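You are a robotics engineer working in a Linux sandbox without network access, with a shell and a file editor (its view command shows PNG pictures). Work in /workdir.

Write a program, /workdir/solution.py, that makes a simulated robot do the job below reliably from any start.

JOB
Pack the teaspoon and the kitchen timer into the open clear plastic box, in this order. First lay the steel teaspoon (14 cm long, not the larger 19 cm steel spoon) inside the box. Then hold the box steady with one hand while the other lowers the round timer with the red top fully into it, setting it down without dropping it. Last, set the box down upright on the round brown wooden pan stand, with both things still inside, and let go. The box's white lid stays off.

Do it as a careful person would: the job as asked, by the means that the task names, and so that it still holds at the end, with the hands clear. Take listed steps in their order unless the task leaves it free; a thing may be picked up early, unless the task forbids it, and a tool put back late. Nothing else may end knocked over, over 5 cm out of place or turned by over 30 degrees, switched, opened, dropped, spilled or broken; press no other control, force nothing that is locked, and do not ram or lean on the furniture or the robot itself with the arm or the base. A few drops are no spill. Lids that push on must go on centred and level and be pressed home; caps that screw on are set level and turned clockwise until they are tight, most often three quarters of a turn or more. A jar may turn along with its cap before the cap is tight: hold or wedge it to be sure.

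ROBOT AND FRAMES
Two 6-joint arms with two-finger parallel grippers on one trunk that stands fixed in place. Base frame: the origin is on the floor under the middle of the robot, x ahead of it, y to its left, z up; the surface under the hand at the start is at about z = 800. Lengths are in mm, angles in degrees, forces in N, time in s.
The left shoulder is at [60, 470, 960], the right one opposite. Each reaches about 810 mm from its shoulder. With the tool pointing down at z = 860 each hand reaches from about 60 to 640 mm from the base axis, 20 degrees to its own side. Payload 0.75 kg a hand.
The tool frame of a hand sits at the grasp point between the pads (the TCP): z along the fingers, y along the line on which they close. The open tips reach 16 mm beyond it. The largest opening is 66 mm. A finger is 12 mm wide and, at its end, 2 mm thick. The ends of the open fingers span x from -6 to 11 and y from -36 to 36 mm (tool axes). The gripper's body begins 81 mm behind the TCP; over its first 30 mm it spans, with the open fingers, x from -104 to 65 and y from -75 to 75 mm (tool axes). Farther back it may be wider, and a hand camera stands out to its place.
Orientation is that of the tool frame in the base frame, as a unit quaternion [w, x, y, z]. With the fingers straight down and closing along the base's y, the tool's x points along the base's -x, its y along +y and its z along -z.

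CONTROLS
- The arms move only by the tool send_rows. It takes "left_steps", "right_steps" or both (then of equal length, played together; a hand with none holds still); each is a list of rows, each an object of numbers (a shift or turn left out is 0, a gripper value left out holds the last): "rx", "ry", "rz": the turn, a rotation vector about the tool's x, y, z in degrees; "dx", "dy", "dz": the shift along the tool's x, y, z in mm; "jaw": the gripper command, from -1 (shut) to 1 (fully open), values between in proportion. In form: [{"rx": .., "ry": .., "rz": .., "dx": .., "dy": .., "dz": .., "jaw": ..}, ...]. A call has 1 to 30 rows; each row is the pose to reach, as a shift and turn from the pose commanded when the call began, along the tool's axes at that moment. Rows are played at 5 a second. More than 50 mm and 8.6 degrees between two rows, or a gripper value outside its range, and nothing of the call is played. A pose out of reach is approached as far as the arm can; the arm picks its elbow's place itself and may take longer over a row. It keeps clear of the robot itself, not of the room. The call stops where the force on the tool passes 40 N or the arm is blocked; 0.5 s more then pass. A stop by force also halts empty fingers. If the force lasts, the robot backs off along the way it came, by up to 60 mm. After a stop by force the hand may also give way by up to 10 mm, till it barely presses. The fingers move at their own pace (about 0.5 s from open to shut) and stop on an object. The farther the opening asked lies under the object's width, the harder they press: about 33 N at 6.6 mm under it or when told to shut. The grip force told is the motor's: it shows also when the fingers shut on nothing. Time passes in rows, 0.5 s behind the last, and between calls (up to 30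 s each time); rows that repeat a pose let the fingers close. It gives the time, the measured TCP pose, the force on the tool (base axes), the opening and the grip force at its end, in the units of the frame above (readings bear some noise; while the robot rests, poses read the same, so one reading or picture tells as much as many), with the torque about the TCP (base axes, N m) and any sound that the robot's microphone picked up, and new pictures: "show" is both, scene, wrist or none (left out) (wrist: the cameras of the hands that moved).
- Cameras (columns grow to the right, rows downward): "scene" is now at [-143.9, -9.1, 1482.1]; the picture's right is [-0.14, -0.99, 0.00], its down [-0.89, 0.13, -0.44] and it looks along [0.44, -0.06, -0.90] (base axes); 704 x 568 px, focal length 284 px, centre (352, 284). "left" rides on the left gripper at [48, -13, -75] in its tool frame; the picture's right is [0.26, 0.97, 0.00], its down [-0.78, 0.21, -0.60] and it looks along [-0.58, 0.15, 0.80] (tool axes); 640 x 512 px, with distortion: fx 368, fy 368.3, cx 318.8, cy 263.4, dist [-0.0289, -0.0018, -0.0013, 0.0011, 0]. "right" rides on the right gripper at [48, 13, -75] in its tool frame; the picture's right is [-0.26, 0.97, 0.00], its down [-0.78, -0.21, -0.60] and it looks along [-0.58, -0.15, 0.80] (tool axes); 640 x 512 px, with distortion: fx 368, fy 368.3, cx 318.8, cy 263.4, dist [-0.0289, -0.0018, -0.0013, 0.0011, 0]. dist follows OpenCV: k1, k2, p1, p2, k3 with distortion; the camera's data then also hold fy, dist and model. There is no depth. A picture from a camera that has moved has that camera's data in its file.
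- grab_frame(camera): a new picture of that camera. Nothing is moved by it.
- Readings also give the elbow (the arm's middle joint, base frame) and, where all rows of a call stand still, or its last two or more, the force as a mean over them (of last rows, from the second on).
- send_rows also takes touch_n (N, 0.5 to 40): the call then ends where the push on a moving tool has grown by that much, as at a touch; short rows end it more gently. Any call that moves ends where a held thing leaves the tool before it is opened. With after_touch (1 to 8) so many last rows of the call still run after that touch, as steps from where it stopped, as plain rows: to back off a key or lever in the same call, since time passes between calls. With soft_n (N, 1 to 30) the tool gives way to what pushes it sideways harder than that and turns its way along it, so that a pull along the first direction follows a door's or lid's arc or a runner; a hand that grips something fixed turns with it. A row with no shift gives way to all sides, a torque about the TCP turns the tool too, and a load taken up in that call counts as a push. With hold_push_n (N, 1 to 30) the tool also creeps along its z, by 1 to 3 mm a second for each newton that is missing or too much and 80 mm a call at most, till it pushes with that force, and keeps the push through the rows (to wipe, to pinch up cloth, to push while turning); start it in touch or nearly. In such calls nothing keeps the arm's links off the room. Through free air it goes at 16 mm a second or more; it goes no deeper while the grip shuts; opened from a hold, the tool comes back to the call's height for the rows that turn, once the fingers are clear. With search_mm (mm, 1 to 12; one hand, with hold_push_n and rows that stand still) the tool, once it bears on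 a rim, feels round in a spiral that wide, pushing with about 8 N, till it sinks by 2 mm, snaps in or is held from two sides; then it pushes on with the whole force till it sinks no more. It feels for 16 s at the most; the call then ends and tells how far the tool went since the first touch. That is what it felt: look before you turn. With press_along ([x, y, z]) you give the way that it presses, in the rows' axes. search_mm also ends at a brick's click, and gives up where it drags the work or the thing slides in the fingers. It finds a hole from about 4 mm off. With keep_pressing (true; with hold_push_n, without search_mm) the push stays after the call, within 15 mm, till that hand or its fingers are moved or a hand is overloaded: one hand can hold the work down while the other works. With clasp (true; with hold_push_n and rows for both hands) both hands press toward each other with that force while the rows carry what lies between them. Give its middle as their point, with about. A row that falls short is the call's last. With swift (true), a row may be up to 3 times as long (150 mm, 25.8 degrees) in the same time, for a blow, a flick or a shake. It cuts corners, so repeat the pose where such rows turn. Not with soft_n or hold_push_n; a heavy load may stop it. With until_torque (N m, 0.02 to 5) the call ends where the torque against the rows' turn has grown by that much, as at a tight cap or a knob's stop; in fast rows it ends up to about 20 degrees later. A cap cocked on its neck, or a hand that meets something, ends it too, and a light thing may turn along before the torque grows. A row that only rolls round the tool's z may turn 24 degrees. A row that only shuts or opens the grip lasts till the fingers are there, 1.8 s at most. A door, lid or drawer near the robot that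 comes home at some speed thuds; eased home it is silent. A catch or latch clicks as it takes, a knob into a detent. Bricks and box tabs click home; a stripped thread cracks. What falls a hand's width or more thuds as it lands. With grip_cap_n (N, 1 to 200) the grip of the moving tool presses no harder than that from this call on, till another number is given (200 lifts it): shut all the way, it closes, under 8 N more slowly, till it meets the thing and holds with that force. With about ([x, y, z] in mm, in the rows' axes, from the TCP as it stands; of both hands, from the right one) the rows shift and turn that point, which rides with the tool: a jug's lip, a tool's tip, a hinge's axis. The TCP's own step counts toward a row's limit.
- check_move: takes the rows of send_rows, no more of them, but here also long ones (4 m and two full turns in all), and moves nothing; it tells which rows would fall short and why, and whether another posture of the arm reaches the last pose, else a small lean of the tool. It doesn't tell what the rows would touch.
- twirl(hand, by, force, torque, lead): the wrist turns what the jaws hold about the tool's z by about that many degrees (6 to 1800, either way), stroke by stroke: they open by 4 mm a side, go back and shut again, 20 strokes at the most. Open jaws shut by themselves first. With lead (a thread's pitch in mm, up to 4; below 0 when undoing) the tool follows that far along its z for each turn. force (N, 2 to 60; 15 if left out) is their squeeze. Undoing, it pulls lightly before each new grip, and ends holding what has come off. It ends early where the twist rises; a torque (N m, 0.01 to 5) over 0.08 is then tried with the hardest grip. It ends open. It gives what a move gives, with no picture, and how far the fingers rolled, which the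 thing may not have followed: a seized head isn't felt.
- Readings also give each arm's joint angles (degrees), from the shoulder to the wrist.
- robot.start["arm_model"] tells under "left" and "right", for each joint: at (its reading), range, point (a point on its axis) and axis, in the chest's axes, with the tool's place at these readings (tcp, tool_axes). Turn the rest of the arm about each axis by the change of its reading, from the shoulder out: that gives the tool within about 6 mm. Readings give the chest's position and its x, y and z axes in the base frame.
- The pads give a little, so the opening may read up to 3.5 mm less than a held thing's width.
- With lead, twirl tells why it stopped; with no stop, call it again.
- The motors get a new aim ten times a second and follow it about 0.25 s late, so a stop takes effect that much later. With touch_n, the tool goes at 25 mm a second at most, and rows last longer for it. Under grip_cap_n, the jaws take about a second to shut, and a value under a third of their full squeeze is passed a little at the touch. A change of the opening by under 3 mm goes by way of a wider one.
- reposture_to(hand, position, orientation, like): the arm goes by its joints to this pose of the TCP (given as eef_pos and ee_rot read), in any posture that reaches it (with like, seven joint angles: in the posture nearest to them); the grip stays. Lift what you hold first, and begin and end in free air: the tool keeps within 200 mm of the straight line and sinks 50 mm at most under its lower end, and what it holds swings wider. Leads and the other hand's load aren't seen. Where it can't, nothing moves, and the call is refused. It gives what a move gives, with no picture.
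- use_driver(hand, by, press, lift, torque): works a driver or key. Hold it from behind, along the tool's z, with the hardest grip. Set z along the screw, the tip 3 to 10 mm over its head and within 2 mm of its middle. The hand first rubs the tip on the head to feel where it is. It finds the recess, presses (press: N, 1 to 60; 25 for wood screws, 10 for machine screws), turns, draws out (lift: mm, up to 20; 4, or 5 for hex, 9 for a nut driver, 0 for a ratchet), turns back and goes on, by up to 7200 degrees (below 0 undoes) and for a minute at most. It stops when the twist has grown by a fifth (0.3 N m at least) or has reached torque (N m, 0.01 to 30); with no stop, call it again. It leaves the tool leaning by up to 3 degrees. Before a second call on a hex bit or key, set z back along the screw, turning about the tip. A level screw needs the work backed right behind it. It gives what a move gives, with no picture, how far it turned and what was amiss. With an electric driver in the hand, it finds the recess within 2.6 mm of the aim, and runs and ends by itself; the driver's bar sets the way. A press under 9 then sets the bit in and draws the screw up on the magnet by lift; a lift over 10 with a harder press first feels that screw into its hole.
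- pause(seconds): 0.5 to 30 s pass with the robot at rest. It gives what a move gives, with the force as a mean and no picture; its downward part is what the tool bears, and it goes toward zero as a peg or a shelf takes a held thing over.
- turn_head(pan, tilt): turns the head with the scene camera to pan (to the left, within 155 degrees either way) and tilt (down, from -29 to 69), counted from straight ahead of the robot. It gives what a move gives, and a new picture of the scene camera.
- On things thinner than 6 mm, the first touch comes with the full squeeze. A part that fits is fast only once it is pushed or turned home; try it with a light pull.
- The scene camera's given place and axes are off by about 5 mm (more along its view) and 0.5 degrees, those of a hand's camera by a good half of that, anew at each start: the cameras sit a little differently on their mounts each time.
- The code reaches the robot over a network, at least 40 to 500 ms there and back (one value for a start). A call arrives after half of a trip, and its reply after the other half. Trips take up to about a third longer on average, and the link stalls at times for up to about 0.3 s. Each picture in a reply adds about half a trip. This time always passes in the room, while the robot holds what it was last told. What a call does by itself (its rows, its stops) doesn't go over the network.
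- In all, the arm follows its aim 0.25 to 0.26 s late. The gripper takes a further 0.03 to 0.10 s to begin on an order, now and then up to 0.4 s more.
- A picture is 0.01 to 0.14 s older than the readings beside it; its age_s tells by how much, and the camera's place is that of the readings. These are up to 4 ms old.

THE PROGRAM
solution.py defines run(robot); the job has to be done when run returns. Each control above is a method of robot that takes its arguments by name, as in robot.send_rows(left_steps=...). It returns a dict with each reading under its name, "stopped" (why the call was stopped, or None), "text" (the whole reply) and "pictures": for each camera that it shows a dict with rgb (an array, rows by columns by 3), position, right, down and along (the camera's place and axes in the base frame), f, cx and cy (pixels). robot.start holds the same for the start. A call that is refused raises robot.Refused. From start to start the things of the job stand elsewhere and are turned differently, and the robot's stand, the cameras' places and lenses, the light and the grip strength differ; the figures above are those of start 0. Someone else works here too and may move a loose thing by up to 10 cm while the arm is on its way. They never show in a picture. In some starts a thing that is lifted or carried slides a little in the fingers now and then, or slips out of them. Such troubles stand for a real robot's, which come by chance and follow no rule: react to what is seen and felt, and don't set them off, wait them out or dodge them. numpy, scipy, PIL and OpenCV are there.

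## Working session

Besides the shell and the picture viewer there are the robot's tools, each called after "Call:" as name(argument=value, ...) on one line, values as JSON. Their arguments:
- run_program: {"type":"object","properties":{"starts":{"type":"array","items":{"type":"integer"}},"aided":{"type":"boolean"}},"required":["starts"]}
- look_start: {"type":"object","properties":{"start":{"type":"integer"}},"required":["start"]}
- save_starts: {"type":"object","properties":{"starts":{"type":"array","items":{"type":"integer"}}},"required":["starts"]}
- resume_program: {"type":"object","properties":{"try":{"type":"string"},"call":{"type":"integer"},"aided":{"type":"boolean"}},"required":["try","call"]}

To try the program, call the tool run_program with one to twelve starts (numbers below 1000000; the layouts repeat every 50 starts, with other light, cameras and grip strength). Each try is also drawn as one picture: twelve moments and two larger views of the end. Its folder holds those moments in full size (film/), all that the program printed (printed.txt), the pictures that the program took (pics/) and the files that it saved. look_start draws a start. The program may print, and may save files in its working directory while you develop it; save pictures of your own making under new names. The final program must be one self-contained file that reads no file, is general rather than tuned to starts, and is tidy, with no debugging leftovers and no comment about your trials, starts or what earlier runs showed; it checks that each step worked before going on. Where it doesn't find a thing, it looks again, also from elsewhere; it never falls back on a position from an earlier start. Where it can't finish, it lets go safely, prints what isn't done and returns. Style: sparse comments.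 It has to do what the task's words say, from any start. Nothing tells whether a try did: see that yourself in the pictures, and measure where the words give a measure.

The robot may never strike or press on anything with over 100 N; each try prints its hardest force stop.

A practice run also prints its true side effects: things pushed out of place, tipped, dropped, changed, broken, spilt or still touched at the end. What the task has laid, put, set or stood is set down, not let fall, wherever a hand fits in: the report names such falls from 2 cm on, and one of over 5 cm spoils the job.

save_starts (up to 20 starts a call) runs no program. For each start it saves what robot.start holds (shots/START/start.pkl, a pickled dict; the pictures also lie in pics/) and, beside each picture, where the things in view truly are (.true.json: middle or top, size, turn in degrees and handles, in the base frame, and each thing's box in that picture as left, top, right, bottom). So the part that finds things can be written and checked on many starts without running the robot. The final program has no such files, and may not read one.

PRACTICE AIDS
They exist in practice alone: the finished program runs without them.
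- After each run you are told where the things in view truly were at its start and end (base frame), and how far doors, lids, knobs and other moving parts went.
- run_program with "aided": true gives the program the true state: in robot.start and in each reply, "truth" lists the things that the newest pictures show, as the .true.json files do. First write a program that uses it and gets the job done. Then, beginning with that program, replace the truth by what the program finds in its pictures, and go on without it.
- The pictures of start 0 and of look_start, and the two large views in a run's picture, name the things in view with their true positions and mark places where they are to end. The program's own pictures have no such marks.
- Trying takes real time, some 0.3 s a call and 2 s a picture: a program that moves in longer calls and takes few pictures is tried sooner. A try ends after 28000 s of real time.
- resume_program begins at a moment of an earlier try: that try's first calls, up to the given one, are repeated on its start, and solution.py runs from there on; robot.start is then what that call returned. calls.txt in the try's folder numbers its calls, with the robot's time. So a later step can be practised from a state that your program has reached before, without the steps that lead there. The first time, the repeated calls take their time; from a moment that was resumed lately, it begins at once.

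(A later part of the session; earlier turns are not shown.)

```bash
cd /workdir; cat src/c_job.py | head -520
```

```text
# ---------------------------------------------------------------- grips and places
# The box's own x points to the end where the spoon's bowl lies. For the timer that end is turned to the left.

def wall_grip(side, along, yaw, lean, depth):
    """The hand's pose in the box's frame as it pinches one of the sloping long walls."""
    return shift(along, 37.8 * side, BOX_HEIGHT - depth) @ turn(x=-10 * side) @ tips_at((0, 0), 0, yaw, lean)


def timer_grip(yaw):
    """On the timer's body, under the dial."""
    return tips_at((0, 0), 26, yaw, -22)


def spoon_grip(lean, skew=0.0):
    """On the raised neck, with the bowl in the camera's view."""
    return tips_at((1, 0), 2.7 + abs(lean) / 14, 180 + skew, lean)


def spoon_grips(arm, spoon, lean):
    """That grip, then askew or tipped toward the shoulder for where the reach calls for it."""
    across = np.cross((0, 0, 1), unit(apply(inv(spoon), arm.shoulder) * (1, 1, 0)))
    return [turn(*(tip * across)) @ spoon_grip(lean, skew) for tip in (0, 8, 16) for skew in (0, 12, -12)]


def gap_to_box(box, points):
    """The least distance, seen from above, from the box's rim to any of the points."""
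    beyond = abs(apply(inv(box), points)[:, :2]) - (BOX_HALF - 25)
    return (norm(np.maximum(beyond, 0), axis=1) + np.minimum(beyond.max(1), 0)).min() - 25


def raised_to(goal, z):
    return shift(z=z - apply(goal, TIPS)[2]) @ goal


def unrolled(spoon):
    """The spoon's pose without its roll about the neck."""
    along = spoon[:3, 0]
    return (standing(*apply(spoon, (0, 0, 7))[:2], yaw_of(spoon), apply(spoon, (0, 0, 7))[2])
            @ turn(y=-np.degrees(np.arcsin(along[2]))) @ shift(z=-7))


SPOON_RESTS = standing(0, 2, -10, BOX_FLOOR), standing(0, -2, 10, BOX_FLOOR)
TIMER_REST = standing(-24, 0, -76, 12)  # on the spoon's handle, with room for a finger behind it
STEADYING_GRIP = wall_grip(-1, 22, 0, 32, 19)  # leans away from the hand that brings the timer
CARRYING_GRIPS = [wall_grip(side, 0, yaw, lean, 25)
                  for lean in (0, -15, 15, -30, 30) for side in (1, -1) for yaw in (0, 180)]
WIDTHS = {SPOON: (3.9, 12), TIMER: (54, 64), BOX: (1.5, 8)}
CLOSINGS = {SPOON: (10, 6.5, 0), TIMER: (0,), BOX: (19, 15, 11, 7.5, 0)}  # stepwise, so that nothing is jolted
RELEASES = {SPOON: (13,), TIMER: (60, OPEN), BOX: (8, 12, 24)}
LIFTS = {SPOON: 75, TIMER: 72, BOX: 25}
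WORK_PLACES = {SPOON: (330, 160), BOX: (320, -10), TIMER: (340, -260)}
FINDERS = {BOX: find_box, TIMER: find_timer, SPOON: find_spoon, STAND: find_stand}
LOOKOUTS = ((300, 130), -10), ((400, 200), -75), ((290, 330), 0)  # places and yaws for the left hand


# ---------------------------------------------------------------- the job

class Job:
    def __init__(self, robot):
        self.robot = robot
        self.left, self.right = self.arms = Arm(robot, "left"), Arm(robot, "right")
        self.places = {}  # as the head's camera sees them
        self.packed = set()
        self.mistaken = {shape: [] for shape in FINDERS}  # places where a close look did not show it
        self.edge = None

    def get_ready(self):
        for arm in self.arms:
            for yaw in (-15, 15, -40):
                arm.move(tips_at((400, 240 * arm.outward), COUNTER + 270, yaw * arm.outward, -50), OPEN)
                if arm.find_own_fingers():
                    break
            self.park(arm)
        self.robot.turn_head(pan=0, tilt=55)

    def park(self, *arms):
        for arm in arms:
            goal = tips_at((310, 350 * arm.outward), TRAVEL_HEIGHT if arm.load else COUNTER + 190, 0)
            if norm(twist_to(arm.pose, goal)) > 25:
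                arm.travel(goal, None if arm.load else OPEN)

    def holder(self, shape):
        return next((arm for arm in self.arms if arm.load is shape), None)

    # looking

    def head_view(self):
        view = View(self.robot.grab_frame(camera="scene")["pictures"]["scene"])
        for arm in self.arms:
            arm.hide_from_head(view)
        return view

    def survey(self):
        """Find the things with the hands out of the way."""
        self.park(self.right, self.left)
        view = self.head_view()
        self.edge = self.edge or find_counter_edge(view)
        for shape in FINDERS:
            if shape is SPOON and (SPOON in self.packed or self.holder(SPOON)):
                continue
            if not (self.look_for(shape, view) or shape is SPOON and self.look_into_box() or self.look_around(shape)):
                self.mistaken[shape].clear()
                raise Setback(f"the {shape.name} is not to be seen")

    def look_for(self, shape, view):
        if shape is STAND and STAND in self.places:
            view.hide(apply(self.places[BOX], BOX_SOLID), 4)
            if stand_is_at(view, self.places[STAND]):
                return True
        for pose in FINDERS[shape](view):
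            if xy(pose)[0] > self.edge and all(norm(xy(pose) - place) > 30 for place in self.mistaken[shape]):
                self.note(shape, pose)
                return True
        return False

    def look_around(self, shape):
        """Search with the free hands' cameras, and with the head's while each hand is elsewhere."""
        for arm in self.arms:
            for (x, y), yaw in () if arm.load else LOOKOUTS:
                arm.travel(arm.within_reach(tips_at((x, y * arm.outward), COUNTER + 220, yaw * arm.outward, 8)))
                arm.look()
                view = arm.view(zoom=0.35)
                view.pose = inv(arm.from_head) @ view.pose
                if self.look_for(shape, self.head_view()) or self.look_for(shape, view):
                    self.park(arm)
                    return True
            self.park(arm)
        return False

    def look_into_box(self):
        """True if the spoon lies in the box."""
        arm = self.left if xy(self.places[BOX])[1] > 0 else self.right
        box = self.sight(arm, BOX, tips_at((0, 0), 0, -90 * arm.outward - 90), 130)
        rest = spoon_in(arm.view(), box)
        self.park(arm)
        if rest is not None:
            self.packed.add(SPOON)
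            self.places[BOX] = self.places[BOX] @ turn(z=180 * (rest[0, 0] < 0))
        return rest is not None

    def note(self, shape, pose):
        yaw = yaw_of(pose) if shape in (BOX, SPOON) else 0.0
        if shape is BOX:
            bowl_end = yaw_of(self.places[BOX]) if SPOON in self.packed else 85
            yaw = bowl_end + wrap(yaw - bowl_end, 180)
        self.places[shape] = standing(*xy(pose), yaw)

    def sight(self, arm, shape, grip, height, span=100):
        """Find a thing with a hand's camera, from near the place where the hand is to work on it."""
        guess = arm.from_head @ self.places[shape]
        arm.travel(arm.viewpoint(shape, guess, raised_to(guess @ grip, COUNTER + height), span))
        view = arm.look()
        if self.left.load is shape:
            self.left.hide_fingers(view, guess @ inv(self.left.held))
        self.mistaken[shape].append(xy(self.places[shape]))
        pose = arm.spot(view, shape, guess)
        self.mistaken[shape].clear()
        arm.from_head = shift(*(xy(pose) - xy(self.places[shape])))
        return pose

    # handling

    def close_on(self, arm, shape, pose, grip):
        arm.set_opening(*CLOSINGS[shape])
        if arm.squeeze < 10 or not WIDTHS[shape][0] < arm.width < WIDTHS[shape][1]:
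            raise Setback(f"the {shape.name} is not properly in the fingers")
        held = inv(arm.pose) @ pose
        arm.load, arm.held = shape, shift(y=-apply(held @ grip, TIPS)[1]) @ held

    def feel_load(self, arm):
        shape = arm.load
        if shape is not SPOON and arm.width < WIDTHS[shape][0]:  # a spoon that has rolled is too thin to feel
            arm.load = None
            raise Setback(f"the {shape.name} has slipped out")

    def examine_load(self, arm):
        """Measure in the newest picture how the spoon or the timer lies in the fingers. True if as it was taken."""
        self.feel_load(arm)
        view, guess = arm.view(with_load=True), arm.pose @ arm.held
        result = locate(view, arm.load, guess, 8, 0, doubt(guess, (4, 1.5, 4, 4, 5, 3), arm.pose @ shift(4, 0, 6)))
        if result.match > 0.75:
            arm.held = inv(arm.pose) @ result.pose
        return result.match > 0.6 and norm(twist_to(guess, result.pose)[:5]) < 10

    def release(self, arm):
        openings, arm.load = RELEASES.get(arm.load, (arm.width + 14,)), None
        arm.set_opening(*openings)
        arm.move(raised_to(arm.pose, COUNTER + 95), pace=14)

    def set_down(self, arm, goal, pace, early=30):
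        """Lower the load till it rests, and let go. Having slid, it may touch down so many mm early."""
        short = arm.lower(goal, pace)
        if -2 < short < 11 and arm.load is BOX:
            arm.lower(shift(z=-min(short + 3, 10)) @ goal, pace)
        self.feel_load(arm)
        if short > early:
            raise Setback(f"the {arm.load.name} does not go all the way down")
        self.release(arm)

    def carry(self, arm, place):
        """Move the load to a place on the counter."""
        goal = arm.from_head @ place @ inv(arm.held)
        above = shift(z=LIFTS[arm.load]) @ goal
        if arm.tips[2] < apply(above, TIPS)[2]:
            arm.move(raised_to(arm.pose, apply(above, TIPS)[2]), pace=9)
        arm.move(shift(z=-3) @ above, pace=20)
        self.places[arm.load] = place
        self.set_down(arm, goal, 7)

    def put_down(self, arm):
        """Set the load down on a free spot of the counter, handy for what comes next."""
        shape = arm.load
        others = np.vstack([apply(pose, other.solid[::4] * share)[:, :2]
                            for other, pose in self.places.items() if other is not shape for share in (0.5, 1)])

        def cost(place):
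            points = apply(place, shape.solid[::2])[:, :2]
            room = min(cdist(points, others).min(), 145 - abs(points[:, 0] - self.edge - 135).max())
            return norm(xy(place) - WORK_PLACES[shape]) + 30 * max(0, 40 - room)

        places = [standing(*spot, yaw_of(arm.pose @ arm.held) + turned) for turned in (0, 45, -45)
                  for spot in grid(self.edge + np.arange(60, 220, 20), range(-360, 361, 20))]
        grip = arm.choose(arm.from_head, [place @ inv(arm.held) for place in sorted(places, key=cost)])
        self.carry(arm, grip @ arm.held)

    def free_hands(self, keep=None):
        """Set down what the hands still hold and withdraw them, the one at the box last."""
        for arm in sorted(self.arms, key=lambda arm: arm.load is BOX):
            arm.read(self.robot.pause(seconds=0.5))
            if arm.load:
                with suppress(Setback):
                    self.feel_load(arm)
            if arm.load and (arm.pose @ arm.held)[2, 3] > COUNTER + 6:
                if arm.load is not keep:
                    self.put_down(arm)
            elif arm.tips[2] < COUNTER + 75:
                self.release(arm)

    def obstacles(self):
        return {shape: apply(pose, shape.solid) for shape, pose in self.places.items()
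                if shape is not BOX and shape not in self.packed}

    # the spoon

    def spoon_pickups(self):
        """The arms that can take the spoon, each with the lean of its hand."""
        spoon = self.places[SPOON]
        ways = [(arm, lean) for lean in (0, -14, 14) for arm in self.arms]
        stretches = [arm.stretch(arm.from_head @ spoon @ spoon_grip(lean)) for arm, lean in ways]
        return [way for way, stretch in zip(ways, stretches) if stretch <= max(REACH - 10, min(stretches))]

    def spoon_plan(self, box, margin):
        """A way to take the spoon clear of the box that also reaches into it, and the spoon's place there."""
        fingers = block((-22, 0, 22), (-35, 0, 35), (-42,))
        for rest in SPOON_RESTS:
            for arm, lean in self.spoon_pickups():
                if (gap_to_box(box, apply(self.places[SPOON] @ spoon_grip(lean), fingers)) > margin / 2 - 10
                        and arm.reaches(arm.from_head @ box @ rest @ spoon_grip(lean), margin)):
                    return arm, lean, rest
        return None

    def take_spoon(self, arm, lean):
        guess = arm.from_head @ self.places[SPOON]
        spoon = unrolled(self.sight(arm, SPOON, arm.choose(guess, spoon_grips(arm, guess, lean)), 100))
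        grip = arm.choose(spoon, spoon_grips(arm, spoon, lean))
        arm.move(shift(z=72) @ spoon @ grip, 32)
        arm.move(shift(z=20) @ spoon @ grip, pace=18)
        spoon = arm.spot(arm.look(), SPOON)
        goal = unrolled(spoon) @ grip
        goal = raised_to(goal, max(apply(goal, TIPS)[2], COUNTER))
        arm.set_opening(16)
        arm.trim(goal, 1.5)
        if arm.lower(goal) > 1.5:
            arm.lower(goal)
        arm.trim(goal, 1.5)
        self.close_on(arm, SPOON, spoon, grip)
        arm.move_by(z=22, pace=10)
        arm.look()
        self.examine_load(arm)

    def lay_spoon(self, arm, rest):
        def grip():
            return rest @ inv(unrolled(arm.pose @ arm.held)) @ arm.pose

        box = self.sight(arm, BOX, grip(), 130)
        self.examine_load(arm)
        arm.move(shift(z=78) @ box @ grip(), pace=25)
        goal = arm.spot(arm.look(), BOX) @ grip()
        arm.move(shift(z=61) @ goal, pace=10)
        arm.trim(goal)
        arm.move(shift(z=22) @ goal, pace=10)
        arm.trim(goal)
        self.set_down(arm, goal, 7, early=14)
        arm.set_opening(OPEN)
        box = self.sight(arm, BOX, inv(box) @ arm.pose, 130)
        if spoon_in(arm.view(), box) is None:
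            raise Setback("the teaspoon is not in the box")
        self.packed.add(SPOON)

    def pack_spoon(self):
        arm, box = self.holder(SPOON), self.places[BOX]
        if arm:
            for rest in SPOON_RESTS:
                if arm.reaches(arm.from_head @ box @ rest @ inv(unrolled(arm.pose @ arm.held)) @ arm.pose, 15):
                    return self.lay_spoon(arm, rest)
            return self.put_down(arm)
        plan = self.spoon_plan(box, 20)
        if plan is None:
            return self.make_room()
        arm, lean, rest = plan
        self.take_spoon(arm, lean)
        return self.lay_spoon(arm, rest)

    # the box

    def ready_for_timer(self, box, margin):
        timer = self.places[TIMER]
        return (abs(wrap(yaw_of(box) - 85)) < 28 - margin / 3
                and apply(inv(box), timer[:3, 3])[0] < -50 - margin
                and gap_to_box(box, apply(timer, TIMER_SOLID)) > margin - 10
                and self.left.reaches(self.left.from_head @ box @ STEADYING_GRIP, margin)
                and self.right.reaches(self.right.from_head @ box @ TIMER_REST @ timer_grip(0), margin))

    def box_moves(self):
        """Ways to bring the box where both hands can work on it: an arm, its grip and the new place."""
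        box, obstacles = self.places[BOX], self.obstacles()
        goals = [standing(*place, yaw) for place in grid(self.edge + np.arange(70, 220, 15), range(-105, 106, 15))
                 for yaw in (85, 72, 98)]

        def cost(goal):
            crowding = sum(max(0, 60 - gap_to_box(goal, points)) for points in obstacles.values())
            return (norm(xy(goal) - (320, -10)) + 0.5 * norm(xy(goal) - xy(box))
                    + 2 * abs(yaw_of(goal) - 85) + 2 * crowding)

        for goal in sorted(goals, key=cost):
            if any(gap_to_box(goal, points) < (32 if shape is SPOON else 15) for shape, points in obstacles.items()):
                continue
            way = [gap_to_box(nudged(box, share * twist_to(box, goal)), obstacles[TIMER]) for share in np.linspace(0, 1, 9)]
            if min(way) < min(15, way[0] - 1) or not self.ready_for_timer(goal, 38):
                continue
            if SPOON not in self.packed and not self.spoon_plan(goal, 36):
                continue
            for grip in CARRYING_GRIPS:
                if norm(apply(box @ grip, TIPS)[:2] - xy(self.places[TIMER])) < 65:
                    continue
                for arm in self.arms[::-1]:
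                    ends = [arm.posture(arm.from_head @ pose @ grip, 35) for pose in (box, goal)]
                    if all(end is not None for end in ends) and abs(ends[1][5] - ends[0][5]) < 175:
                        yield arm, grip, goal

    def take_box(self, arm, grip):
        box = self.sight(arm, BOX, grip, 125)
        arm.move(raised_to(box @ grip, box[2, 3] + BOX_HEIGHT + 22))
        box = arm.spot(arm.look(), BOX)
        arm.set_opening(26)
        arm.move(box @ grip, pace=12)
        if arm.tips[2] > apply(box @ grip, TIPS)[2] + 2:
            arm.move(box @ grip)
        arm.trim(box @ grip, 1.5)
        self.close_on(arm, BOX, box, grip)

    def make_room(self):
        """Bring the box to where both hands reach it, or first clear away what hinders that."""
        move = next(self.box_moves(), None)
        if move:
            arm, grip, goal = move
            self.take_box(arm, grip)
            self.carry(arm, goal)
        elif SPOON not in self.packed and norm(xy(self.places[TIMER]) - WORK_PLACES[BOX]) > norm(xy(self.places[SPOON]) - WORK_PLACES[BOX]):
            arm, lean = self.spoon_pickups()[0]
            self.take_spoon(arm, lean)
            self.put_down(arm)
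        else:
            self.take_timer()
            self.put_down(self.right)

    # the timer

    def take_timer(self):
        arm = self.right
        guess = arm.from_head @ self.places[TIMER]
        fingers = block((-20, 20), (-58, -33, 33, 58), (-25,))
        grips = [timer_grip(15 + turned) for turned in (0, 20, -20, 40, -40, 60, -60, 80)]
        grips.sort(key=lambda grip: -min(gap_to_box(self.places[BOX], apply(self.places[TIMER] @ grip, fingers)), 12))
        timer = self.sight(arm, TIMER, arm.choose(guess, grips), 115, 20)
        grip = arm.choose(timer, grips)
        for rise, pace in ((50, 25), (29, 8)):
            goal = standing(*xy(timer)) @ grip
            arm.move(shift(z=rise) @ goal, pace=pace)
            timer = arm.spot(arm.look(), TIMER)
            arm.trim(standing(*xy(timer)) @ grip, 0.8)
        timer = standing(*xy(timer))
        if arm.lower(timer @ grip) > 8:
            raise Setback("the fingers did not get round the timer")
        self.close_on(arm, TIMER, timer @ grip @ inv(timer_grip(0)), timer_grip(0))
        arm.move_by(z=20, pace=10)

    def lower_timer(self):
        arm = self.right
        box = self.sight(arm, BOX, shift(-20, 55) @ TIMER_REST @ timer_grip(0), 125, 0)
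        self.take_timer()
        goal = box @ TIMER_REST @ inv(arm.held)
        away = xy(arm.pose @ arm.held) - xy(box @ TIMER_REST)
        if norm(away) > 150:
            arm.move(shift(*(115 * unit(away)), 6) @ goal, pace=25)
        arm.move(raised_to(arm.pose, apply(goal, TIPS)[2] + 68), pace=16)
        arm.move(shift(z=64) @ goal, pace=20)
        arm.look()
        if not self.examine_load(arm):
            raise Setback("the timer has slid in the fingers")
        box = arm.spot(arm.view(), BOX)
        goal = box @ TIMER_REST @ inv(arm.held)
        arm.move(shift(z=53) @ goal, pace=8)
        arm.trim(goal, 1.5)
        arm.move(shift(z=20) @ goal, pace=10)
        arm.trim(goal)
        self.set_down(arm, goal, 5, early=18)
        self.packed.add(TIMER)
        arm.move(shift(*(-70 * box[:2, 0]), 20) @ arm.pose)
        self.park(arm)

    # the stand

    def examine_box(self, arm, view):
        """Measure with the head's camera where the lifted box is and how it hangs in the fingers."""
        self.feel_load(arm)
        guess, pinch = inv(arm.from_head) @ arm.pose @ arm.held, apply(inv(arm.held), TIPS)
        result = locate(view, BOX, guess, 40, 8, doubt(guess, (30, 30, 1, 3, 3, 2), guess @ shift(*pinch)))
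        self.places[BOX] = result.pose if result.match > 0.7 else guess
        arm.from_head = shift(*(arm.tips - apply(self.places[BOX], pinch))[:2])
        arm.held = inv(arm.pose) @ arm.from_head @ self.places[BOX]

    def deliver(self):
        """Carry the box, held in the left hand, onto the stand."""
        arm = self.left
        box, pinch = arm.pose @ arm.held, apply(inv(arm.held), TIPS)
        arm.held = arm.held @ shift(*pinch) @ turn(x=3 * np.sign(pinch[1])) @ shift(*-pinch)  # it droops once lifted
        self.places[BOX] = inv(arm.from_head) @ box
        self.look_for(STAND, self.head_view())
        arm.move(standing(*xy(box), yaw_of(box), COUNTER + 48) @ inv(arm.held), pace=8)
        rests = [standing(0, 0, yaw_of(box) + turned, STAND_HEIGHT) for turned in (0, 25, -25, 50, -50)]
        for _ in range(4):
            stand = arm.from_head @ self.places[STAND]
            goal = stand @ arm.choose(stand, [rest @ inv(arm.held) for rest in rests])
            arm.move(shift(z=28) @ goal, pace=20)
            view = self.head_view()
            self.examine_box(arm, view)
            if not self.look_for(STAND, view):
                raise Setback("the pan stand is not where it was")
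            if norm(xy(self.places[STAND]) - xy(self.places[BOX])) < 8 and tilt_of(self.places[BOX]) < 5:
                break
        self.set_down(arm, goal, 5)

    def check_result(self):
        self.park(self.left)
        view = self.head_view()
        box = locate(view, BOX, standing(*xy(self.places[BOX]), yaw_of(self.places[BOX]), COUNTER + STAND_HEIGHT), 24, 8)
        timer = locate(view, TIMER, box.pose @ shift(z=10), 44, 0, doubt(box.pose, PROPPED))
        self.places[BOX] = box.pose
        if box.match < 0.5 or not self.look_for(STAND, view) or norm(xy(box.pose) - xy(self.places[STAND])) > 20:
            raise Setback("the box is not on the middle of the stand")
        if timer.match < 0.5:
            raise Setback("the timer is not in the box")

    def advance(self):
        """Take the next step. True once all is done."""
        self.free_hands(keep=SPOON)
        self.survey()
        box = self.places[BOX]
        timer = apply(inv(box), self.places[TIMER][:3, 3])
        if SPOON not in self.packed:
            self.pack_spoon()
            return False
        if (abs(timer[:2]) < BOX_HALF - 15).all():
            if TIMER not in self.packed:
                print("Not as asked: the timer fell into the box instead of being set down.")
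            self.packed.add(TIMER)
            grips = [shift(25 if timer[0] < 0 else -25) @ grip for grip in CARRYING_GRIPS[:12]]
            self.take_box(self.left, self.left.choose(self.left.from_head @ box, grips + [STEADYING_GRIP]))
        else:
            self.packed.discard(TIMER)
            if not self.ready_for_timer(box, 22):
                self.make_room()
                return False
            self.take_box(self.left, STEADYING_GRIP)
            self.lower_timer()
        self.deliver()
        self.check_result()
        return True


def run(robot):
    job, setbacks = Job(robot), Counter()
    with suppress(Setback):
        job.get_ready()
    for _ in range(20):
        try:
            if job.advance():
                print("The box stands on the pan stand with the teaspoon and the timer in it.")
                return
        except Setback as setback:
            print(f"Setback: {setback}.")
            setbacks[str(setback)] += 1
            if setbacks[str(setback)] == 6:
                break
    with suppress(Setback):
        job.free_hands()
        job.park(job.right, job.left)
    left_out = [f"the {shape.name} is not in the box" for shape in (SPOON, TIMER) if shape not in job.packed]
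    print("Not done:", ", ".join(left_out + ["the box is not properly on the pan stand."]))
```

```bash
cd /workdir; cat src/b_arm.py
```

```text
# ---------------------------------------------------------------- the arms

OFFSET_SPREAD = np.array([1.0, 0.8, 1.2, 2.2, 2.2, 2.6])  # of the joints' true angles about their readings
CAMERA_PLAY = (0.4, 0.4, 0.4, 0.2, 0.2, 0.2)
REACH = 596.0  # from the shoulder to the wrist, with the elbow still a little bent
OPEN = 66.0
TRAVEL_HEIGHT = COUNTER + 90


class Setback(Exception):
    """A step did not work."""


def tips_at(place, z, yaw, lean=0.0):
    """The hand's pose with its fingertips at a place. At yaw 0 the fingers close along y and the camera
    is on the robot's side; a positive lean tips the hand away from the camera's side."""
    return standing(*place, yaw, z) @ turn(y=180 + lean) @ shift(*-TIPS)


class Arm:
    """One arm. Its pose is the reading, corrected by what the hand's camera has seen."""

    def __init__(self, robot, side):
        self.robot, self.side = robot, side
        start = robot.start
        model = start["arm_model"][side]
        chest = shift(*start["chest position"])
        chest[:3, :3] = np.transpose(start["chest axes"])
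        self.used = norm(model["axis"], axis=1) > 0.5
        self.home = np.array(model["at"])[self.used]
        self.limits = np.array(model["range"])[self.used]
        self.pivots = apply(chest, model["point"])[self.used]
        self.axes = unit(np.array(model["axis"]) @ chest[:3, :3].T)[self.used]
        tool = shift(*model["tcp"])
        tool[:3, :3] = Rotation.from_matrix(np.transpose(model["tool_axes"])).as_matrix()
        self.home_pose = chest @ tool
        self.shoulder = self.pivots[1]
        self.wrist = apply(inv(self.home_pose), self.pivots[4])
        self.outward = np.sign(self.shoulder[1])
        self.offset = np.zeros(6)
        self.found = {shape: np.eye(4) for shape in (BOX, SPOON, TIMER)}
        self.cov = np.diag(np.r_[OFFSET_SPREAD, PROPPED * 3] ** 2)  # of the offsets and the poses found
        self.read(start)
        self.aim = self.angles + self.lag(self.angles)[0]
        self.seen_from = self.angles
        self.picture = start["pictures"][side]
        self.mount = self.given_mount = inv(self.pose) @ View(self.picture).pose
        self.from_head = np.eye(4)  # from places as the head's camera sees them to places as this hand finds them
        self.load, self.held = None, None  # the shape in the fingers and its pose in the hand

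    def read(self, reply):
        self.angles = np.array(reply[f"{self.side}_joint angles"])[self.used]
        self.width, self.squeeze = reply[f"{self.side}_width"], reply[f"{self.side}_grip_force"]
        self.elbow = np.array(reply[f"{self.side}_elbow"])

    @property
    def pose(self):
        return self.forward(self.angles + self.offset)[0]

    @property
    def tips(self):
        return apply(self.pose, TIPS)

    def forward(self, angles, point=(0, 0, 0)):
        """The tool's pose, and the Jacobian at a point of the tool."""
        turns = Rotation.from_rotvec(self.axes * (angles - self.home)[:, None], degrees=True).as_matrix()
        chain, axes, pivots = np.eye(4), [], []
        for axis, pivot, matrix in zip(self.axes, self.pivots, turns):
            axes.append(chain[:3, :3] @ axis)
            pivots.append(apply(chain, pivot))
            joint = shift(*(pivot - matrix @ pivot))
            joint[:3, :3] = matrix
            chain = chain @ joint
        pose = chain @ self.home_pose
        return pose, np.c_[np.radians(np.cross(axes, apply(pose, point) - pivots)), axes].T

    def inverse(self, goal, angles):
        for _ in range(30):
            pose, jacobian = self.forward(angles)
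            error = twist_to(pose, goal)
            if abs(error).max() < 0.02:
                return angles, True
            step = np.linalg.solve(jacobian.T @ jacobian + 1e-3 * np.eye(6), jacobian.T @ error)
            angles = angles + step / max(1, abs(step).max() / 20)
        return angles, False

    def stretch(self, goal):
        return norm(apply(goal, self.wrist) - self.shoulder)

    def within_reach(self, goal):
        """The pose, drawn toward the shoulder as far as need be."""
        wrist = apply(goal, self.wrist) - self.shoulder
        excess = norm(wrist[:2]) - np.sqrt((REACH - 4) ** 2 - wrist[2] ** 2)
        return shift(*(-max(excess, 0) * unit(wrist[:2]))) @ goal

    def posture(self, goal, margin=0.0):
        """Joint angles for a pose, elbow up and wrist unflipped; None if there are none."""
        if not 190 < self.stretch(goal) < REACH - margin:
            return None
        bearings = [apply(pose, self.wrist) - self.shoulder for pose in (self.home_pose, goal)]
        swing = np.degrees(np.angle(complex(*bearings[1][:2]) / complex(*bearings[0][:2])))
        seed = np.array([self.home[0] + swing * self.axes[0, 2], 25, 85, 0, 70, 0])
        pose, jacobian = self.forward(seed)
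        seed[5] = yaw_of(inv(pose) @ goal) * (jacobian[3:, 5] @ pose[:3, 2])
        angles, reached = self.inverse(goal, seed)
        readings = wrap(angles - self.offset)
        room = min((readings - self.limits[:, 0]).min(), (self.limits[:, 1] - readings).min())
        return readings + self.offset if reached and room > 2 + margin / 4 and angles[4] > 12 else None

    def reaches(self, goal, margin=0.0):
        return all(self.posture(shift(z=rise) @ goal, margin) is not None for rise in (0, 70))

    def choose(self, pose, grips):
        """The first grip on a thing that the arm reaches with room to spare, or else at all."""
        for margin in (20, 6):
            for grip in grips:
                if self.reaches(pose @ grip, margin):
                    return grip
        raise Setback(f"the {self.side} hand cannot reach there")

    def move(self, goal, opening=None, pace=35.0, pressing=False):
        """Go straight to a pose, by at most pace mm a row."""
        begin, end = self.angles + self.offset, self.posture(goal)
        if end is None:
            raise Setback(f"the {self.side} hand cannot reach there")
        start, way = self.tips, apply(goal, TIPS) - self.tips
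        count = int(np.ceil(1.25 * max(norm(way) / pace, abs(end - begin).max() / 7, 0.1)))
        path = []
        for share in np.arange(1, count + 1) / count:
            share -= np.sin(2 * np.pi * share) / (8 * np.pi)
            between = begin + share * (end - begin)
            pose = self.forward(between)[0]
            angles, reached = self.inverse(shift(*(start + share * way - apply(pose, TIPS))) @ pose, between)
            path.append((angles if reached and angles[2] > 15 else between) - self.offset)
        self.play(path + path[-1:], opening, pressing)

    def move_by(self, x=0.0, y=0.0, z=0.0, **options):
        self.move(shift(x, y, z) @ self.pose, **options)

    def travel(self, goal, opening=None, pace=40.0):
        """Rise clear of the things on the counter, then go to a pose."""
        if self.tips[2] < TRAVEL_HEIGHT - 12:
            self.move(self.within_reach(shift(z=TRAVEL_HEIGHT - self.tips[2]) @ self.pose), pace=20)
        self.move(goal, opening, pace)

    def trim(self, goal, tolerance=1.0):
        """Take out what is left of a sideways error with the waist and the wrist, which stick least."""
        for _ in range(3):
            error = np.r_[(apply(goal, TIPS) - self.tips)[:2], rotvec(goal @ inv(self.pose))[2]]
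            if norm(error[:2]) < tolerance or norm(error[:2]) > 12:
                return
            jacobian = self.forward(self.angles + self.offset, TIPS)[1][[0, 1, 5]] * (1, 0, 0, 0, 1, 1)
            step = np.linalg.solve(jacobian.T @ jacobian + 0.3 * np.eye(6), jacobian.T @ error)
            self.play([self.angles + 0.8 * step] * 2)

    def lower(self, goal, pace=7.0):
        """Ease down to a pose where the hand or its load may touch; gives how much too high it stays."""
        self.move(goal, pace=pace, pressing=True)
        return self.tips[2] - apply(goal, TIPS)[2]

    def set_opening(self, *openings):
        for opening in openings[:-1]:
            with suppress(Setback):  # a thing that the fingers only brush may be reported as lost
                self.send([self.aim], opening)
        self.send([self.aim] * 3, openings[-1])

    def lag(self, angles):
        """How far each joint hangs under its aim, and how far friction keeps it behind."""
        load = (self.stretch(self.forward(angles)[0]) - 360) / 200
        return (np.array([0, -0.15 - 0.75 * load, 0.2, 0, -0.7, 0]),
                np.array([0.13, max(0.75 + 0.4 * load, 0.5), 0.45, 0.1, 0.15, 0.2]))

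    def play(self, path, opening=None, pressing=False):
        """Follow a path of joint readings, leading each joint by its lag."""
        before = anchor = self.angles
        sag, friction = self.lag(before)
        lead = (self.aim - before - sag) / friction
        aims = []
        for angles in path:
            moving = abs(angles - anchor) > 0.07
            lead = np.where(moving, np.sign(angles - anchor), lead.clip(-1, 1))
            anchor = np.where(moving, angles, anchor)
            sag, friction = self.lag(angles)
            aims.append(angles + sag + lead * friction)
        self.send(aims, opening)
        if not pressing:
            gone = self.angles - (path[-5] if len(path) > 4 else before)
            lead = np.where(gone * lead > 0.25, lead, ((self.aim - self.angles - sag) / friction).clip(-1, 1))
            self.aim = self.angles + sag + lead * friction

    def send(self, aims, opening):
        poses = [self.forward(self.aim)[0]]
        for aim in aims:
            step = twist_to(poses[-1], self.forward(aim)[0])
            parts = 1 + int(max(norm(step[:3]) / 47, norm(step[3:]) / 8))
            poses += [self.forward(angles)[0] for angles in np.linspace(self.aim, aim, parts + 1)[1:]]
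            self.aim = aim
        jaw = {} if opening is None else {"jaw": float(np.clip(2 * opening / OPEN - 1, -1, 1))}
        for first in range(0, len(poses) - 1, 21):
            steps = [twist_to(np.eye(4), inv(poses[first]) @ pose) for pose in poses[first + 1:first + 22]]
            rows = [dict(zip(("dx", "dy", "dz", "rx", "ry", "rz"), step.tolist()), **jaw) for step in steps]
            try:
                reply = self.robot.send_rows(**{f"{self.side}_steps": rows})
            except self.robot.Refused as refusal:
                reply = dict(self.robot.pause(seconds=0.5), stopped=f"refused ({refusal})")
            self.read(reply)
            if reply["stopped"] or "out of reach" in reply["text"]:
                self.aim = self.angles + self.lag(self.angles)[0]
                if "left the tool" in reply["text"] and self.width < 1:
                    self.load = None
                raise Setback(f"the {self.side} hand stopped: {reply['stopped'] or 'out of reach'}")

    def look(self):
        self.picture = self.robot.grab_frame(camera=self.side)["pictures"][self.side]
        self.cov[:6, :6] += norm(self.angles - self.seen_from) / 3000 * np.diag(OFFSET_SPREAD ** 2)
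        self.seen_from = self.angles
        return self.view()

    def view(self, with_load=False, zoom=1.0):
        """The newest picture of the hand's camera, with the fingers and their load masked."""
        view = View(self.picture, zoom)
        view.pose = self.pose @ self.mount
        self.hide_fingers(view, self.pose)
        if self.load and not with_load:
            view.hide(apply(self.pose @ self.held, self.load.solid))
        return view

    def hide_fingers(self, view, pose, margin=7):
        for part in FINGER_PARTS:
            for side in (1, -1):
                view.hide(apply(pose, (part + (0, self.width / 2, 0)) * (1, side, 1)), margin)

    def hide_from_head(self, view):
        pose = inv(self.from_head) @ self.pose
        self.hide_fingers(view, pose, 4)
        for part in HAND_PARTS:
            view.hide(apply(pose, part), 5)
        joint = block(*[(-28, 28)] * 3)
        view.hide(np.vstack([joint + apply(pose, self.wrist), joint + self.elbow]), 5)

    def find_own_fingers(self):
        """Learn where the camera sits from the outline of the open fingers. True if they were clear to see."""
        view = self.look()
        image = view.layer("light", 1.0)
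        points, tangents = [], []
        for side in (1, -1):
            for (start, end), count in zip(FINGER_EDGES, (14, 4, 14)):
                points.append((np.linspace(start, end, count + 2)[1:-1] + (0, self.width / 2, 0)) * (1, side, 1))
                tangents.append(np.tile(unit(start - end) * (side, 1, side), (count, 1)))
        points, tangents = np.vstack(points), np.vstack(tangents)
        normals = view.trace(points, tangents, self.given_mount)[1]
        shifts = np.mgrid[-10:11, -9:10, -15:16:1.5].reshape(3, -1).T
        pixels = view.project(points - shifts[:, None], self.given_mount)
        merit = contrast(nearest(image, pixels - 4 * normals), nearest(image, pixels + 4 * normals))
        mount = shift(*shifts[np.tanh(merit / 0.5).sum(1).argmax()]) @ self.given_mount
        for window in (8, 5, 3, 2, 2):
            pixels, normals = view.trace(points, tangents, mount)
            error, found = find_edges(image, pixels, normals, window)
            slope = np.stack([((view.project(points - 0.1 * axis, mount) - pixels) * normals).sum(1) * 10
                              for axis in np.eye(3)], 1)
            weight = found / np.hypot(1, 2 * error / window)
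            mount = shift(*np.linalg.lstsq(slope * weight[:, None], error * weight, rcond=None)[0]) @ mount
        clear = (found & (abs(error) < 1.5)).mean() > 0.7
        if clear:
            self.mount = mount
        return clear

    def viewpoint(self, shape, pose, near, span=100):
        """The hand's pose, level with near, from which most of a thing shows."""
        view = self.view()
        room = cv2.distanceTransform(view.clear, cv2.DIST_L2, 3)

        def merit(goal):
            view.pose = goal @ self.mount
            points, tangents = outline_at(shape, pose, view.pose, 48)
            shown = (nearest(room, view.project(points)) / (20 * view.scale(pose))).clip(0, 1)
            return firmness(tangents, shown) - norm(xy(goal) - xy(near)) / 800

        steps = np.arange(-span, span + 1, 20)
        goals = [self.within_reach(shift(*step) @ near) for step in grid(steps, steps)]
        for goal in sorted(goals, key=merit, reverse=True):
            if self.posture(goal) is not None:
                return goal
        raise Setback(f"the {self.side} hand cannot get a view of the {shape.name}")

    def spot(self, view, shape, guess=None):
        """The pose of a thing near the guess or, without one, where it was last found.
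        Its known size and height also show how far the hand is off its readings."""
        first = 6 + 6 * list(self.found).index(shape)
        slot, trials = slice(first, first + 6), []
        link = np.zeros((12, len(self.cov)))
        link[:6, slot] = np.eye(6)
        link[6:, :6] = self.forward(self.angles + self.offset, self.mount[:3, 3])[1]
        for lie, spread, handicap in LIES[shape][:1] if guess is None else LIES[shape]:
            cov = self.cov.copy()
            if guess is None:
                cov[slot, slot] += np.diag([0.5, 0.5, 0, 0, 0, 0.2])
            else:
                cov[slot] = cov[:, slot] = 0
                cov[slot, slot] = doubt(guess @ lie, spread, guess)[:6, :6]
            prior = link @ cov @ link.T + np.diag(np.square((0,) * 6 + CAMERA_PLAY))
            if guess is None:
                result = fit(view, shape, self.found[shape], prior, 6.0)
            else:
                result = locate(view, shape, guess @ lie, 40, 0 if shape is TIMER else 12, prior)
            gain = cov @ link.T @ inv(prior)
            changes = (gain @ result.twists).reshape(-1, 6)
            fixed = guess is None or result.firm > max(0.4 * result.seen, 0.1)
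            merit = result.match - 0.006 * result.twists[6:] @ inv(prior[6:, 6:]) @ result.twists[6:]
            if fixed and merit > 0.52:
                trials.append((merit - handicap, result, changes, cov + gain @ (result.cov - prior) @ gain.T))
                if merit > 0.85:
                    break
        if not trials:
            raise Setback(f"the {shape.name} is not where it was")
        _, result, changes, self.cov = max(trials, key=lambda trial: trial[0])
        self.offset = self.offset + changes[0]
        self.found = {other: nudged(pose, change) for (other, pose), change in zip(self.found.items(), changes[1:])}
        self.found[shape] = result.pose
        pose = self.pose @ self.mount @ inv(nudged(view.pose, result.twists[6:])) @ result.pose
        view.pose = self.pose @ self.mount
        return pose
```

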